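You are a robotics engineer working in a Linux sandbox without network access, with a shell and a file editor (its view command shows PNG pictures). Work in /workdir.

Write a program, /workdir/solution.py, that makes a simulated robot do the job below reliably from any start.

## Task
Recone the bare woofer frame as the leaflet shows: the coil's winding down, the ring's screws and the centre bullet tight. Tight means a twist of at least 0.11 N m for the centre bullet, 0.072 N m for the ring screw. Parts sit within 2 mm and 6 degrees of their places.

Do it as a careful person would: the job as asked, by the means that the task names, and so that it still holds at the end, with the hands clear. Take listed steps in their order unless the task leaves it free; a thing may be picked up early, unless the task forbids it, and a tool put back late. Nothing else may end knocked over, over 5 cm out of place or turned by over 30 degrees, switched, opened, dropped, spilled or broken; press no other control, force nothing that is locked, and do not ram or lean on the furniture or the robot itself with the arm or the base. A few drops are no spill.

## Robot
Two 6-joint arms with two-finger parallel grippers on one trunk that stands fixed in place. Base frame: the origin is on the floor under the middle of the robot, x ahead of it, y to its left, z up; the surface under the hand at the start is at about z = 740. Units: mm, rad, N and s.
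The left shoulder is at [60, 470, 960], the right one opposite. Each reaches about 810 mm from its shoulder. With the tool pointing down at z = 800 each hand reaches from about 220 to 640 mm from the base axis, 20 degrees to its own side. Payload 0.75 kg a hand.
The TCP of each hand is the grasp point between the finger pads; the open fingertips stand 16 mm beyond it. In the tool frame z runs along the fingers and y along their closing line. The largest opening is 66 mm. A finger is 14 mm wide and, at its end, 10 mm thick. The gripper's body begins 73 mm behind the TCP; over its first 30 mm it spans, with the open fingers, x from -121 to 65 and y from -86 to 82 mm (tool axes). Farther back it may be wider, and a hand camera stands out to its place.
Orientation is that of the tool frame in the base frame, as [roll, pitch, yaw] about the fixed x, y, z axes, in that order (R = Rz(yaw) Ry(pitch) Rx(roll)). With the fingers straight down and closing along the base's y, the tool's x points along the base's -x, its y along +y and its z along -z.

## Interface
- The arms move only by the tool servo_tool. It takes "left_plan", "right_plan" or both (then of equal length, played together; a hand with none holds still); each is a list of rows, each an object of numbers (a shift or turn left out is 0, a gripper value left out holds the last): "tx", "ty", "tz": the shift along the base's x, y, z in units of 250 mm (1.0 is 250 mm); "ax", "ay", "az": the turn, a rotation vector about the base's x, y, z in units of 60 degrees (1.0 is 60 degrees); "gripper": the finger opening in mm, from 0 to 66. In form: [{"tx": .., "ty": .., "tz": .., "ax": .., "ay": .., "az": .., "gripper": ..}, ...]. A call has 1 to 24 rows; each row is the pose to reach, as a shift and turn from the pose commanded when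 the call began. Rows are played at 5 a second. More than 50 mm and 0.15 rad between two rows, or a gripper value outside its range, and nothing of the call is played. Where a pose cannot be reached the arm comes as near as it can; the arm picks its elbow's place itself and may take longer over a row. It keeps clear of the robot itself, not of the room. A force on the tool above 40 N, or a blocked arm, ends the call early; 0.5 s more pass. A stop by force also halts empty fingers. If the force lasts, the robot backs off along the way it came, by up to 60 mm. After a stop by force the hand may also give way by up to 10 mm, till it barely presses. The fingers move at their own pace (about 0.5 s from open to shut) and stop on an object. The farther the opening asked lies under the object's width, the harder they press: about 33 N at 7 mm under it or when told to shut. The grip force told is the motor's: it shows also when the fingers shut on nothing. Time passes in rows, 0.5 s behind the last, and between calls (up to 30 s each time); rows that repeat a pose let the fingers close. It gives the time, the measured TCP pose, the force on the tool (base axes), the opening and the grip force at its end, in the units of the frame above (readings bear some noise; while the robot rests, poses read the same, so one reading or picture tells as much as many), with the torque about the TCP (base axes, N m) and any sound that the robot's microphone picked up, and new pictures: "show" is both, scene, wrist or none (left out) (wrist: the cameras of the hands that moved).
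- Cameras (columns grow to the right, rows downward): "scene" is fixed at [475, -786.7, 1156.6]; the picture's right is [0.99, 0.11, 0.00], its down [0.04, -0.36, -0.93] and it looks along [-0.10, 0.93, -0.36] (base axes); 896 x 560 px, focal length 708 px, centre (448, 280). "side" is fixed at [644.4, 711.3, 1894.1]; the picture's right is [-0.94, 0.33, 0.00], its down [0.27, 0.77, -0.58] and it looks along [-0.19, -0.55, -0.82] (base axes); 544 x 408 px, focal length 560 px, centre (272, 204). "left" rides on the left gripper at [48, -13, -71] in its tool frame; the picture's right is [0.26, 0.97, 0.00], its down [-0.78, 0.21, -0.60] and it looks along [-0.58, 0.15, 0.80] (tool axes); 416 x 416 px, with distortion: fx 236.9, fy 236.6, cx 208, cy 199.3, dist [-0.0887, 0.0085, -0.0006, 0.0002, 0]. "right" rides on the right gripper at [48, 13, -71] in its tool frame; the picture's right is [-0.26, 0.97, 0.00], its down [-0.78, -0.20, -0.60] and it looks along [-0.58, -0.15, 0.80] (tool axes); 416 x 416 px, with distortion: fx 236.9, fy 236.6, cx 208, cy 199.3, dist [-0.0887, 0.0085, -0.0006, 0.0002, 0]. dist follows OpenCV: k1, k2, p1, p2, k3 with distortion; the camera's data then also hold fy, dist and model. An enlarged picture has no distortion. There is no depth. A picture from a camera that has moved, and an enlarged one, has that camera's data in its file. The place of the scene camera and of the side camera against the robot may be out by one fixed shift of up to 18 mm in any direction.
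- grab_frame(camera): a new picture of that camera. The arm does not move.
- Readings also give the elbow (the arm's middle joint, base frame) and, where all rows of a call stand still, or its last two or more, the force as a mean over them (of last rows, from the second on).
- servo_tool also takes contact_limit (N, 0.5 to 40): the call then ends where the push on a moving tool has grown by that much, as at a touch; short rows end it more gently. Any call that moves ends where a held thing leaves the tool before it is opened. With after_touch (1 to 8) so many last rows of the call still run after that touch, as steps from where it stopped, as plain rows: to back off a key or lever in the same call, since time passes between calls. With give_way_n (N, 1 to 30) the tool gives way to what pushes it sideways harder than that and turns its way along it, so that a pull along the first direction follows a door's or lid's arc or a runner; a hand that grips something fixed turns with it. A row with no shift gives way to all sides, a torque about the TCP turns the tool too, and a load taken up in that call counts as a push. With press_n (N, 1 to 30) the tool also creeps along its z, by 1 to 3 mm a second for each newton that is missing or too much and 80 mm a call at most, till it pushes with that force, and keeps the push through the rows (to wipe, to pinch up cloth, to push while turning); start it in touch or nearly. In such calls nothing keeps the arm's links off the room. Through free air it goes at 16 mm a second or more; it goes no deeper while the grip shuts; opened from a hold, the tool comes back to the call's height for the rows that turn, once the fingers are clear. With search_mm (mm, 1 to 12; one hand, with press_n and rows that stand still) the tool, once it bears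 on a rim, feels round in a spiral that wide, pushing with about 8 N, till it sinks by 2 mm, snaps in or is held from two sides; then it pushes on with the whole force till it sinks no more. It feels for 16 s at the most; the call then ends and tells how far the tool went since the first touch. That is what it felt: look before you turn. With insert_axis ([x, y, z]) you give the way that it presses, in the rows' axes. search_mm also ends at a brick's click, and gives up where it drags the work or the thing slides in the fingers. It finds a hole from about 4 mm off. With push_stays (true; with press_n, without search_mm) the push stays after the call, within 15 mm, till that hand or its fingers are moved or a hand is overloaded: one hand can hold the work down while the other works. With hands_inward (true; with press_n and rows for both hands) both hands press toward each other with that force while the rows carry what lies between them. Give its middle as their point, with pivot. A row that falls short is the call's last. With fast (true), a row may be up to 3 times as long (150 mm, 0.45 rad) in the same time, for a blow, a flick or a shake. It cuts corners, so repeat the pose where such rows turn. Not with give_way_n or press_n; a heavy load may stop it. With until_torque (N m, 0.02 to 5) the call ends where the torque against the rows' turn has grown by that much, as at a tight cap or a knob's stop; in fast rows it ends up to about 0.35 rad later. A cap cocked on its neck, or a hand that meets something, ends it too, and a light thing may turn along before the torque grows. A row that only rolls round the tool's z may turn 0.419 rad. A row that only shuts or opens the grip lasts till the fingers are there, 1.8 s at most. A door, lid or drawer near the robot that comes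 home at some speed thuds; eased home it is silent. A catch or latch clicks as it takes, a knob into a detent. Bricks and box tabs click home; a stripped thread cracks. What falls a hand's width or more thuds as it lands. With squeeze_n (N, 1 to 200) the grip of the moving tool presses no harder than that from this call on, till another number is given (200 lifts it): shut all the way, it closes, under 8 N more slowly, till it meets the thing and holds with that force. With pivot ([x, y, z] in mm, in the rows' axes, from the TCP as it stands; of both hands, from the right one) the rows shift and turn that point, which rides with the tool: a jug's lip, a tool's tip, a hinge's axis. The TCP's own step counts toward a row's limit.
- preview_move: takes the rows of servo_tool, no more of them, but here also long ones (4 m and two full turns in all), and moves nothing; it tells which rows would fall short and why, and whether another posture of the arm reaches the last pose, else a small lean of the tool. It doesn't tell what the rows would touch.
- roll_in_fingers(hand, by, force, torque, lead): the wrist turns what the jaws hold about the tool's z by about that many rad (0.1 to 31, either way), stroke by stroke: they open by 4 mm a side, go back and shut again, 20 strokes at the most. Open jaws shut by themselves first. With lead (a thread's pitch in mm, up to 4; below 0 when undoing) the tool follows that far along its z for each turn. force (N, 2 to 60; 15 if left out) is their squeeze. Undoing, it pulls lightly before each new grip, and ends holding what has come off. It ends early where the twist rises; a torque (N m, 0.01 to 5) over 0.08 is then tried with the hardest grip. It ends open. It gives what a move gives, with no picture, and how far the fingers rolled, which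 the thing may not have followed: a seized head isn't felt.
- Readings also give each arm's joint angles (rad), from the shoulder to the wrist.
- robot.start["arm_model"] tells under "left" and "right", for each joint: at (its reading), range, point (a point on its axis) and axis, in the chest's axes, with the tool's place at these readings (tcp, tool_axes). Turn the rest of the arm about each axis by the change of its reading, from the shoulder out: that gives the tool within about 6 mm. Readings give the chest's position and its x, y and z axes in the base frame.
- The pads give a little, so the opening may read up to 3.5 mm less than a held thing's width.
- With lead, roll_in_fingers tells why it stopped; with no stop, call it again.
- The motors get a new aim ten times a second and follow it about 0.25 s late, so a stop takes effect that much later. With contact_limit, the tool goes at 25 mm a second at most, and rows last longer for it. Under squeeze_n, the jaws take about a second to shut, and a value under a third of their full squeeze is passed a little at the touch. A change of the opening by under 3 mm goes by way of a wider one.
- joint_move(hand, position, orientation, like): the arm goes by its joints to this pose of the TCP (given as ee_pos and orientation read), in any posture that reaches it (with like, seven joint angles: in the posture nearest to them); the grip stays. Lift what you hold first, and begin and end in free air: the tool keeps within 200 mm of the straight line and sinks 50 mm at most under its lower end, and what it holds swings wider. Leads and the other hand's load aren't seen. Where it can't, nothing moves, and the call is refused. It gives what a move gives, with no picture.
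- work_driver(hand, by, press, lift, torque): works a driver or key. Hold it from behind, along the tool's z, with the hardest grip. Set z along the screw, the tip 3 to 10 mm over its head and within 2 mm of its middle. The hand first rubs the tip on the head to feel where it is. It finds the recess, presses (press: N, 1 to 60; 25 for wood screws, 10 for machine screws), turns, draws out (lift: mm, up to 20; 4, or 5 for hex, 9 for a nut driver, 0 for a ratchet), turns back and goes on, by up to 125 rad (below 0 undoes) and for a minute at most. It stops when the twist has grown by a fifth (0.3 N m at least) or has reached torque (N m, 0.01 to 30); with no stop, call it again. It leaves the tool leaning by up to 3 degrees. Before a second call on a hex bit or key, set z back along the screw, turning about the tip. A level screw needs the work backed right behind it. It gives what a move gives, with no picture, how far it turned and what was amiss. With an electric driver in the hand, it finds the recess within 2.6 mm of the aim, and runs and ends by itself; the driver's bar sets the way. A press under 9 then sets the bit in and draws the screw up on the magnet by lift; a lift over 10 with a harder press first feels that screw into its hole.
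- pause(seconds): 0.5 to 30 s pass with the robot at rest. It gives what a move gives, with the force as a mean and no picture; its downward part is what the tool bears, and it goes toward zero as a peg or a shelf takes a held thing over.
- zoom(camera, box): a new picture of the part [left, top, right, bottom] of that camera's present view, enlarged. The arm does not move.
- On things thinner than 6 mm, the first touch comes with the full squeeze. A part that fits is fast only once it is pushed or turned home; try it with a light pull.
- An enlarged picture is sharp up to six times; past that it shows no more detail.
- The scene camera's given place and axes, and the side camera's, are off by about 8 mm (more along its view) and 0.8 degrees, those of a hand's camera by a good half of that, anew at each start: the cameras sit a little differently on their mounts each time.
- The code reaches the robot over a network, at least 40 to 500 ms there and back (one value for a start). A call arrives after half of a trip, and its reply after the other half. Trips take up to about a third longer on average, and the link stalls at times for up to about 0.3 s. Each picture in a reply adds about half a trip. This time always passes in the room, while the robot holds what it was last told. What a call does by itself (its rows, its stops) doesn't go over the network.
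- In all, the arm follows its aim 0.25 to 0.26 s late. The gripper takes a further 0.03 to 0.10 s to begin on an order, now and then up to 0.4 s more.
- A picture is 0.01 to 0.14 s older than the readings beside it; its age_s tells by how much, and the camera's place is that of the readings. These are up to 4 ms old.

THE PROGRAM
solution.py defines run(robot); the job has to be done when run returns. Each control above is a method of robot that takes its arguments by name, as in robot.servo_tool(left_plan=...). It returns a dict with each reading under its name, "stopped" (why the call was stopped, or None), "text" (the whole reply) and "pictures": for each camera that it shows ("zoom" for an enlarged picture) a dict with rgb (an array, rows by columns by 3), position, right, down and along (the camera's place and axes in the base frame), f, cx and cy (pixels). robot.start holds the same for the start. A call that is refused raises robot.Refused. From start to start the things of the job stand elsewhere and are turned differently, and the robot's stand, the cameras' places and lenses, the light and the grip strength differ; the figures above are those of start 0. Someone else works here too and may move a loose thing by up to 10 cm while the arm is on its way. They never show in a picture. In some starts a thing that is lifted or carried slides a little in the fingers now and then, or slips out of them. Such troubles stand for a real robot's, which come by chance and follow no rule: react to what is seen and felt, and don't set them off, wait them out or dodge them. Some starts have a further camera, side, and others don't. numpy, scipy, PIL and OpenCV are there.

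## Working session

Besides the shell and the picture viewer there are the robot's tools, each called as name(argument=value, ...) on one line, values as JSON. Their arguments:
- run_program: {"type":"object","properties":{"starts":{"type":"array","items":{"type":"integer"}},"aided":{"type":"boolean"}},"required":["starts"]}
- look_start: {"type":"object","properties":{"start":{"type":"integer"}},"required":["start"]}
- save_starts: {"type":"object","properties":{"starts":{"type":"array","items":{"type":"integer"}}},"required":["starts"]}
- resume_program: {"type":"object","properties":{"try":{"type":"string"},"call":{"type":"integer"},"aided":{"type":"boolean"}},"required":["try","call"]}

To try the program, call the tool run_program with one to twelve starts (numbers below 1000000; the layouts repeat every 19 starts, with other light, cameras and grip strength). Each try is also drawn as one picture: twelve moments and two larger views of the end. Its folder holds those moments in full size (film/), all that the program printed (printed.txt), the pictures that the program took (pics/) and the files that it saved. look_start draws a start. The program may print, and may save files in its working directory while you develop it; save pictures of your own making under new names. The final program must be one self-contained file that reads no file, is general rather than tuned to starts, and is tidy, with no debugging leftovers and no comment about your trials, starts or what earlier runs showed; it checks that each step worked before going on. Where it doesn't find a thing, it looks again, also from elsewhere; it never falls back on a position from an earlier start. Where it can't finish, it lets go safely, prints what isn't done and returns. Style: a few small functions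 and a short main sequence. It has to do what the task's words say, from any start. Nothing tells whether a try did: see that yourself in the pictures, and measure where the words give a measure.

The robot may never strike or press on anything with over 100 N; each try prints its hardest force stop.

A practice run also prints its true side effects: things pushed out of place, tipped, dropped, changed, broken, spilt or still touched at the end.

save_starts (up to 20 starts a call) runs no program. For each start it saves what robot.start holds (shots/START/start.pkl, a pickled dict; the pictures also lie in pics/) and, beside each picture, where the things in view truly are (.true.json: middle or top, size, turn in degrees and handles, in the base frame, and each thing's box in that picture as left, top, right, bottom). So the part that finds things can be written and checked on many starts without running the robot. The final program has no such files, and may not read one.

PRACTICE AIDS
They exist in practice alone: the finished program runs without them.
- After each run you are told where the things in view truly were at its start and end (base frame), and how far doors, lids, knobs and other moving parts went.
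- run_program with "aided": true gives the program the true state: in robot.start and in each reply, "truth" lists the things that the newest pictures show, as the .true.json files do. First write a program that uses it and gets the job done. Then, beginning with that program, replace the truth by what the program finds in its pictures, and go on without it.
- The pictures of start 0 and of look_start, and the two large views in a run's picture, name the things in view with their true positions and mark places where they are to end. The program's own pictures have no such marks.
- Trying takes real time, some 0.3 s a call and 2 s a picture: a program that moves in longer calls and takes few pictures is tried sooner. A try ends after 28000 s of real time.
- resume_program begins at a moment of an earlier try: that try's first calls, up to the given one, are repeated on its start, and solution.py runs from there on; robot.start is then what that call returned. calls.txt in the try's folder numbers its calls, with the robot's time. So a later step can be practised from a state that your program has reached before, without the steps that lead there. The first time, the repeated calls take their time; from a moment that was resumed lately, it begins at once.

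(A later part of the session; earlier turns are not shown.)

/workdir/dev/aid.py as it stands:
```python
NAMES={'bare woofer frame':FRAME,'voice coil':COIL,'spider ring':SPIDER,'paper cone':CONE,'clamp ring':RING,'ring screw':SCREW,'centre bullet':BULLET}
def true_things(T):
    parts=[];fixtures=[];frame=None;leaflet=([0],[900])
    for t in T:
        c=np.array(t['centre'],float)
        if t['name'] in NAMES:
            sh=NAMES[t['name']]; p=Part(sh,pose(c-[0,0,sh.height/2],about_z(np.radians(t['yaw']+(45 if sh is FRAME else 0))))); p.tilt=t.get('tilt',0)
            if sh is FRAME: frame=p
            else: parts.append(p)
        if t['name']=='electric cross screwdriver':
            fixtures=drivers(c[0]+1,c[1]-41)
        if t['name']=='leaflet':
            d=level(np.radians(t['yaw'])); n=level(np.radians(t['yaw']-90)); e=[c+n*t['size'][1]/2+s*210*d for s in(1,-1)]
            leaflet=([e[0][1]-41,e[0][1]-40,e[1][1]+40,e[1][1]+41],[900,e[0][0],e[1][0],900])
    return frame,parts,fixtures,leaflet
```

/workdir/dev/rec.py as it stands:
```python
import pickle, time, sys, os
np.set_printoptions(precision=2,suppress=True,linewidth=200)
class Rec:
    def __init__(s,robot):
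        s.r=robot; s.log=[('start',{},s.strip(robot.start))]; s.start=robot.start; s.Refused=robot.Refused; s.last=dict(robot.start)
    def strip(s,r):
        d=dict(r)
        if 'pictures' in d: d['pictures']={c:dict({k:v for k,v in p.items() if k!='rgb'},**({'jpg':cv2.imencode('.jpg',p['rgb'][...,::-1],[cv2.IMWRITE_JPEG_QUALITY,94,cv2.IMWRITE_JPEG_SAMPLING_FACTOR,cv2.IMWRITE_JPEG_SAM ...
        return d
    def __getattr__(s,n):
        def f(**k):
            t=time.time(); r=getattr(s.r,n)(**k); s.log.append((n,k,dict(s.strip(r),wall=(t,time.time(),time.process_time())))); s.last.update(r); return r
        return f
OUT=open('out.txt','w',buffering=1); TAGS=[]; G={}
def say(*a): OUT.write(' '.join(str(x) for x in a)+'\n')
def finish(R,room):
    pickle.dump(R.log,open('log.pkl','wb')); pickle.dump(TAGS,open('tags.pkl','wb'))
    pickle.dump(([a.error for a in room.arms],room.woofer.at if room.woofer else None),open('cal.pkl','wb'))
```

View /tmp/m256.png

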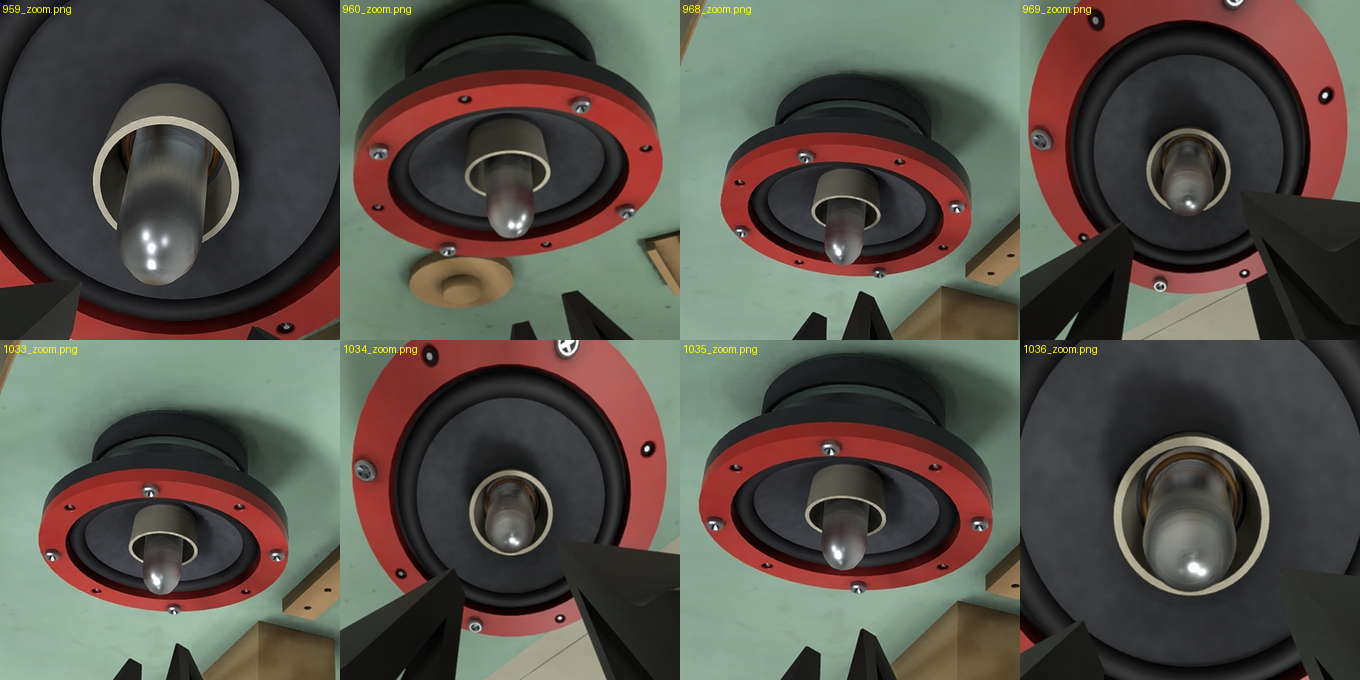

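View /tmp/m262a.png

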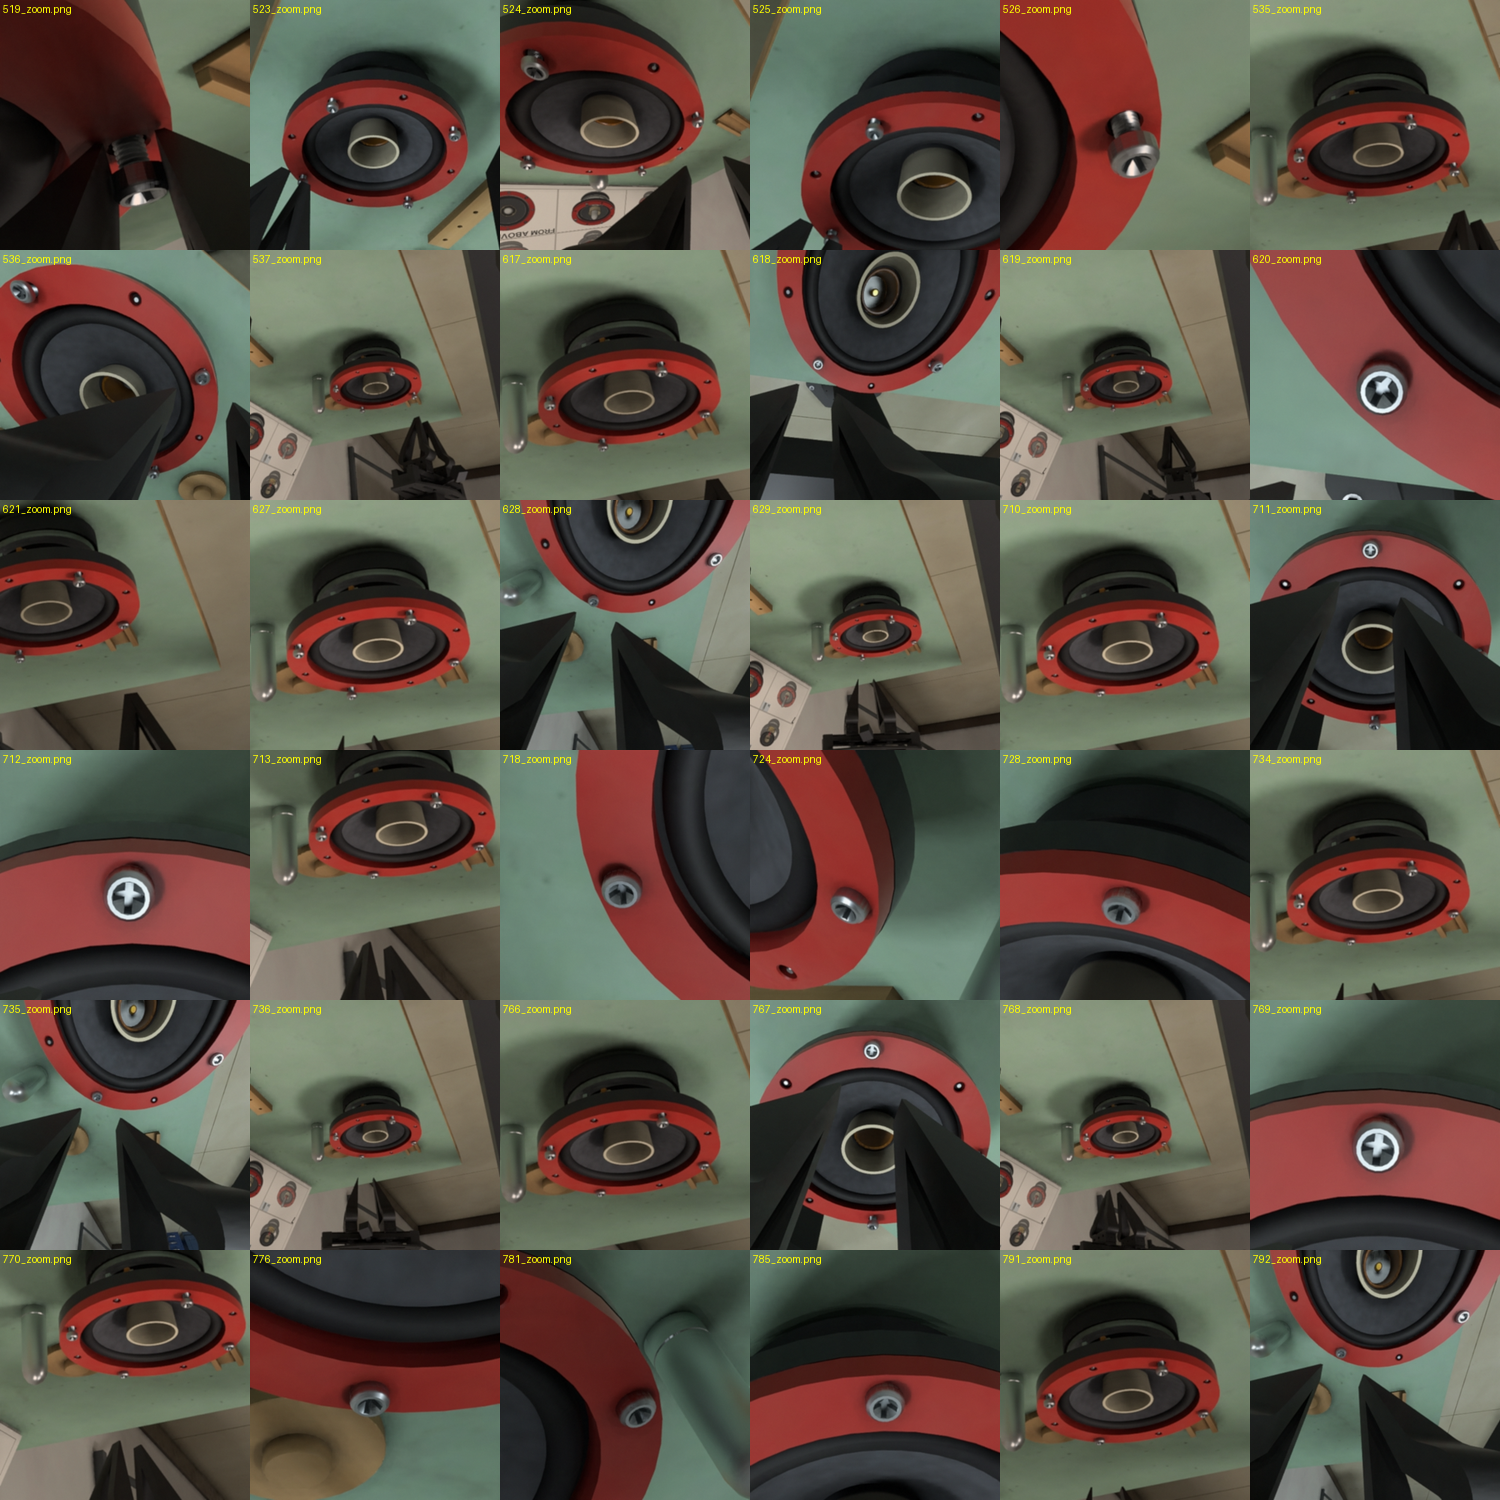

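```bash
cd /workdir; ls -la solution.py; wc -l solution.py; python3 -m py_compile solution.py && echo compiles; ls -d src* tries/* runs/* 2>/dev/null | tail -20; diff -rq src src_040 && echo "src == src_040"; cat build.sh; grep -nE "open\(|pickle|np\.load|imread|imwrite|truth" solution.py
```

```text
-rw-r--r-- 1 agent agent 72590 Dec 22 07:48 solution.py
1453 solution.py
compiles
runs/040_start254
runs/040_start255
runs/040_start256
runs/040_start257
runs/040_start259
runs/040_start260
runs/040_start262
runs/040_start263
runs/040_start265
src
src_026
src_028
src_029
src_030
src_032
src_033
src_035
src_038
src_039
src_040
src == src_040
#!/bin/bash
# build.sh: final program;  build.sh dev/eN.py: program + recorder + experiment
cd /workdir; if [ -n "$1" ]; then cat src/*.py dev/rec.py dev/aid.py dev/trace.py "$@" > solution.py; else cat src/*.py > solution.py; fi; python3 -m py_compile solution.py
```

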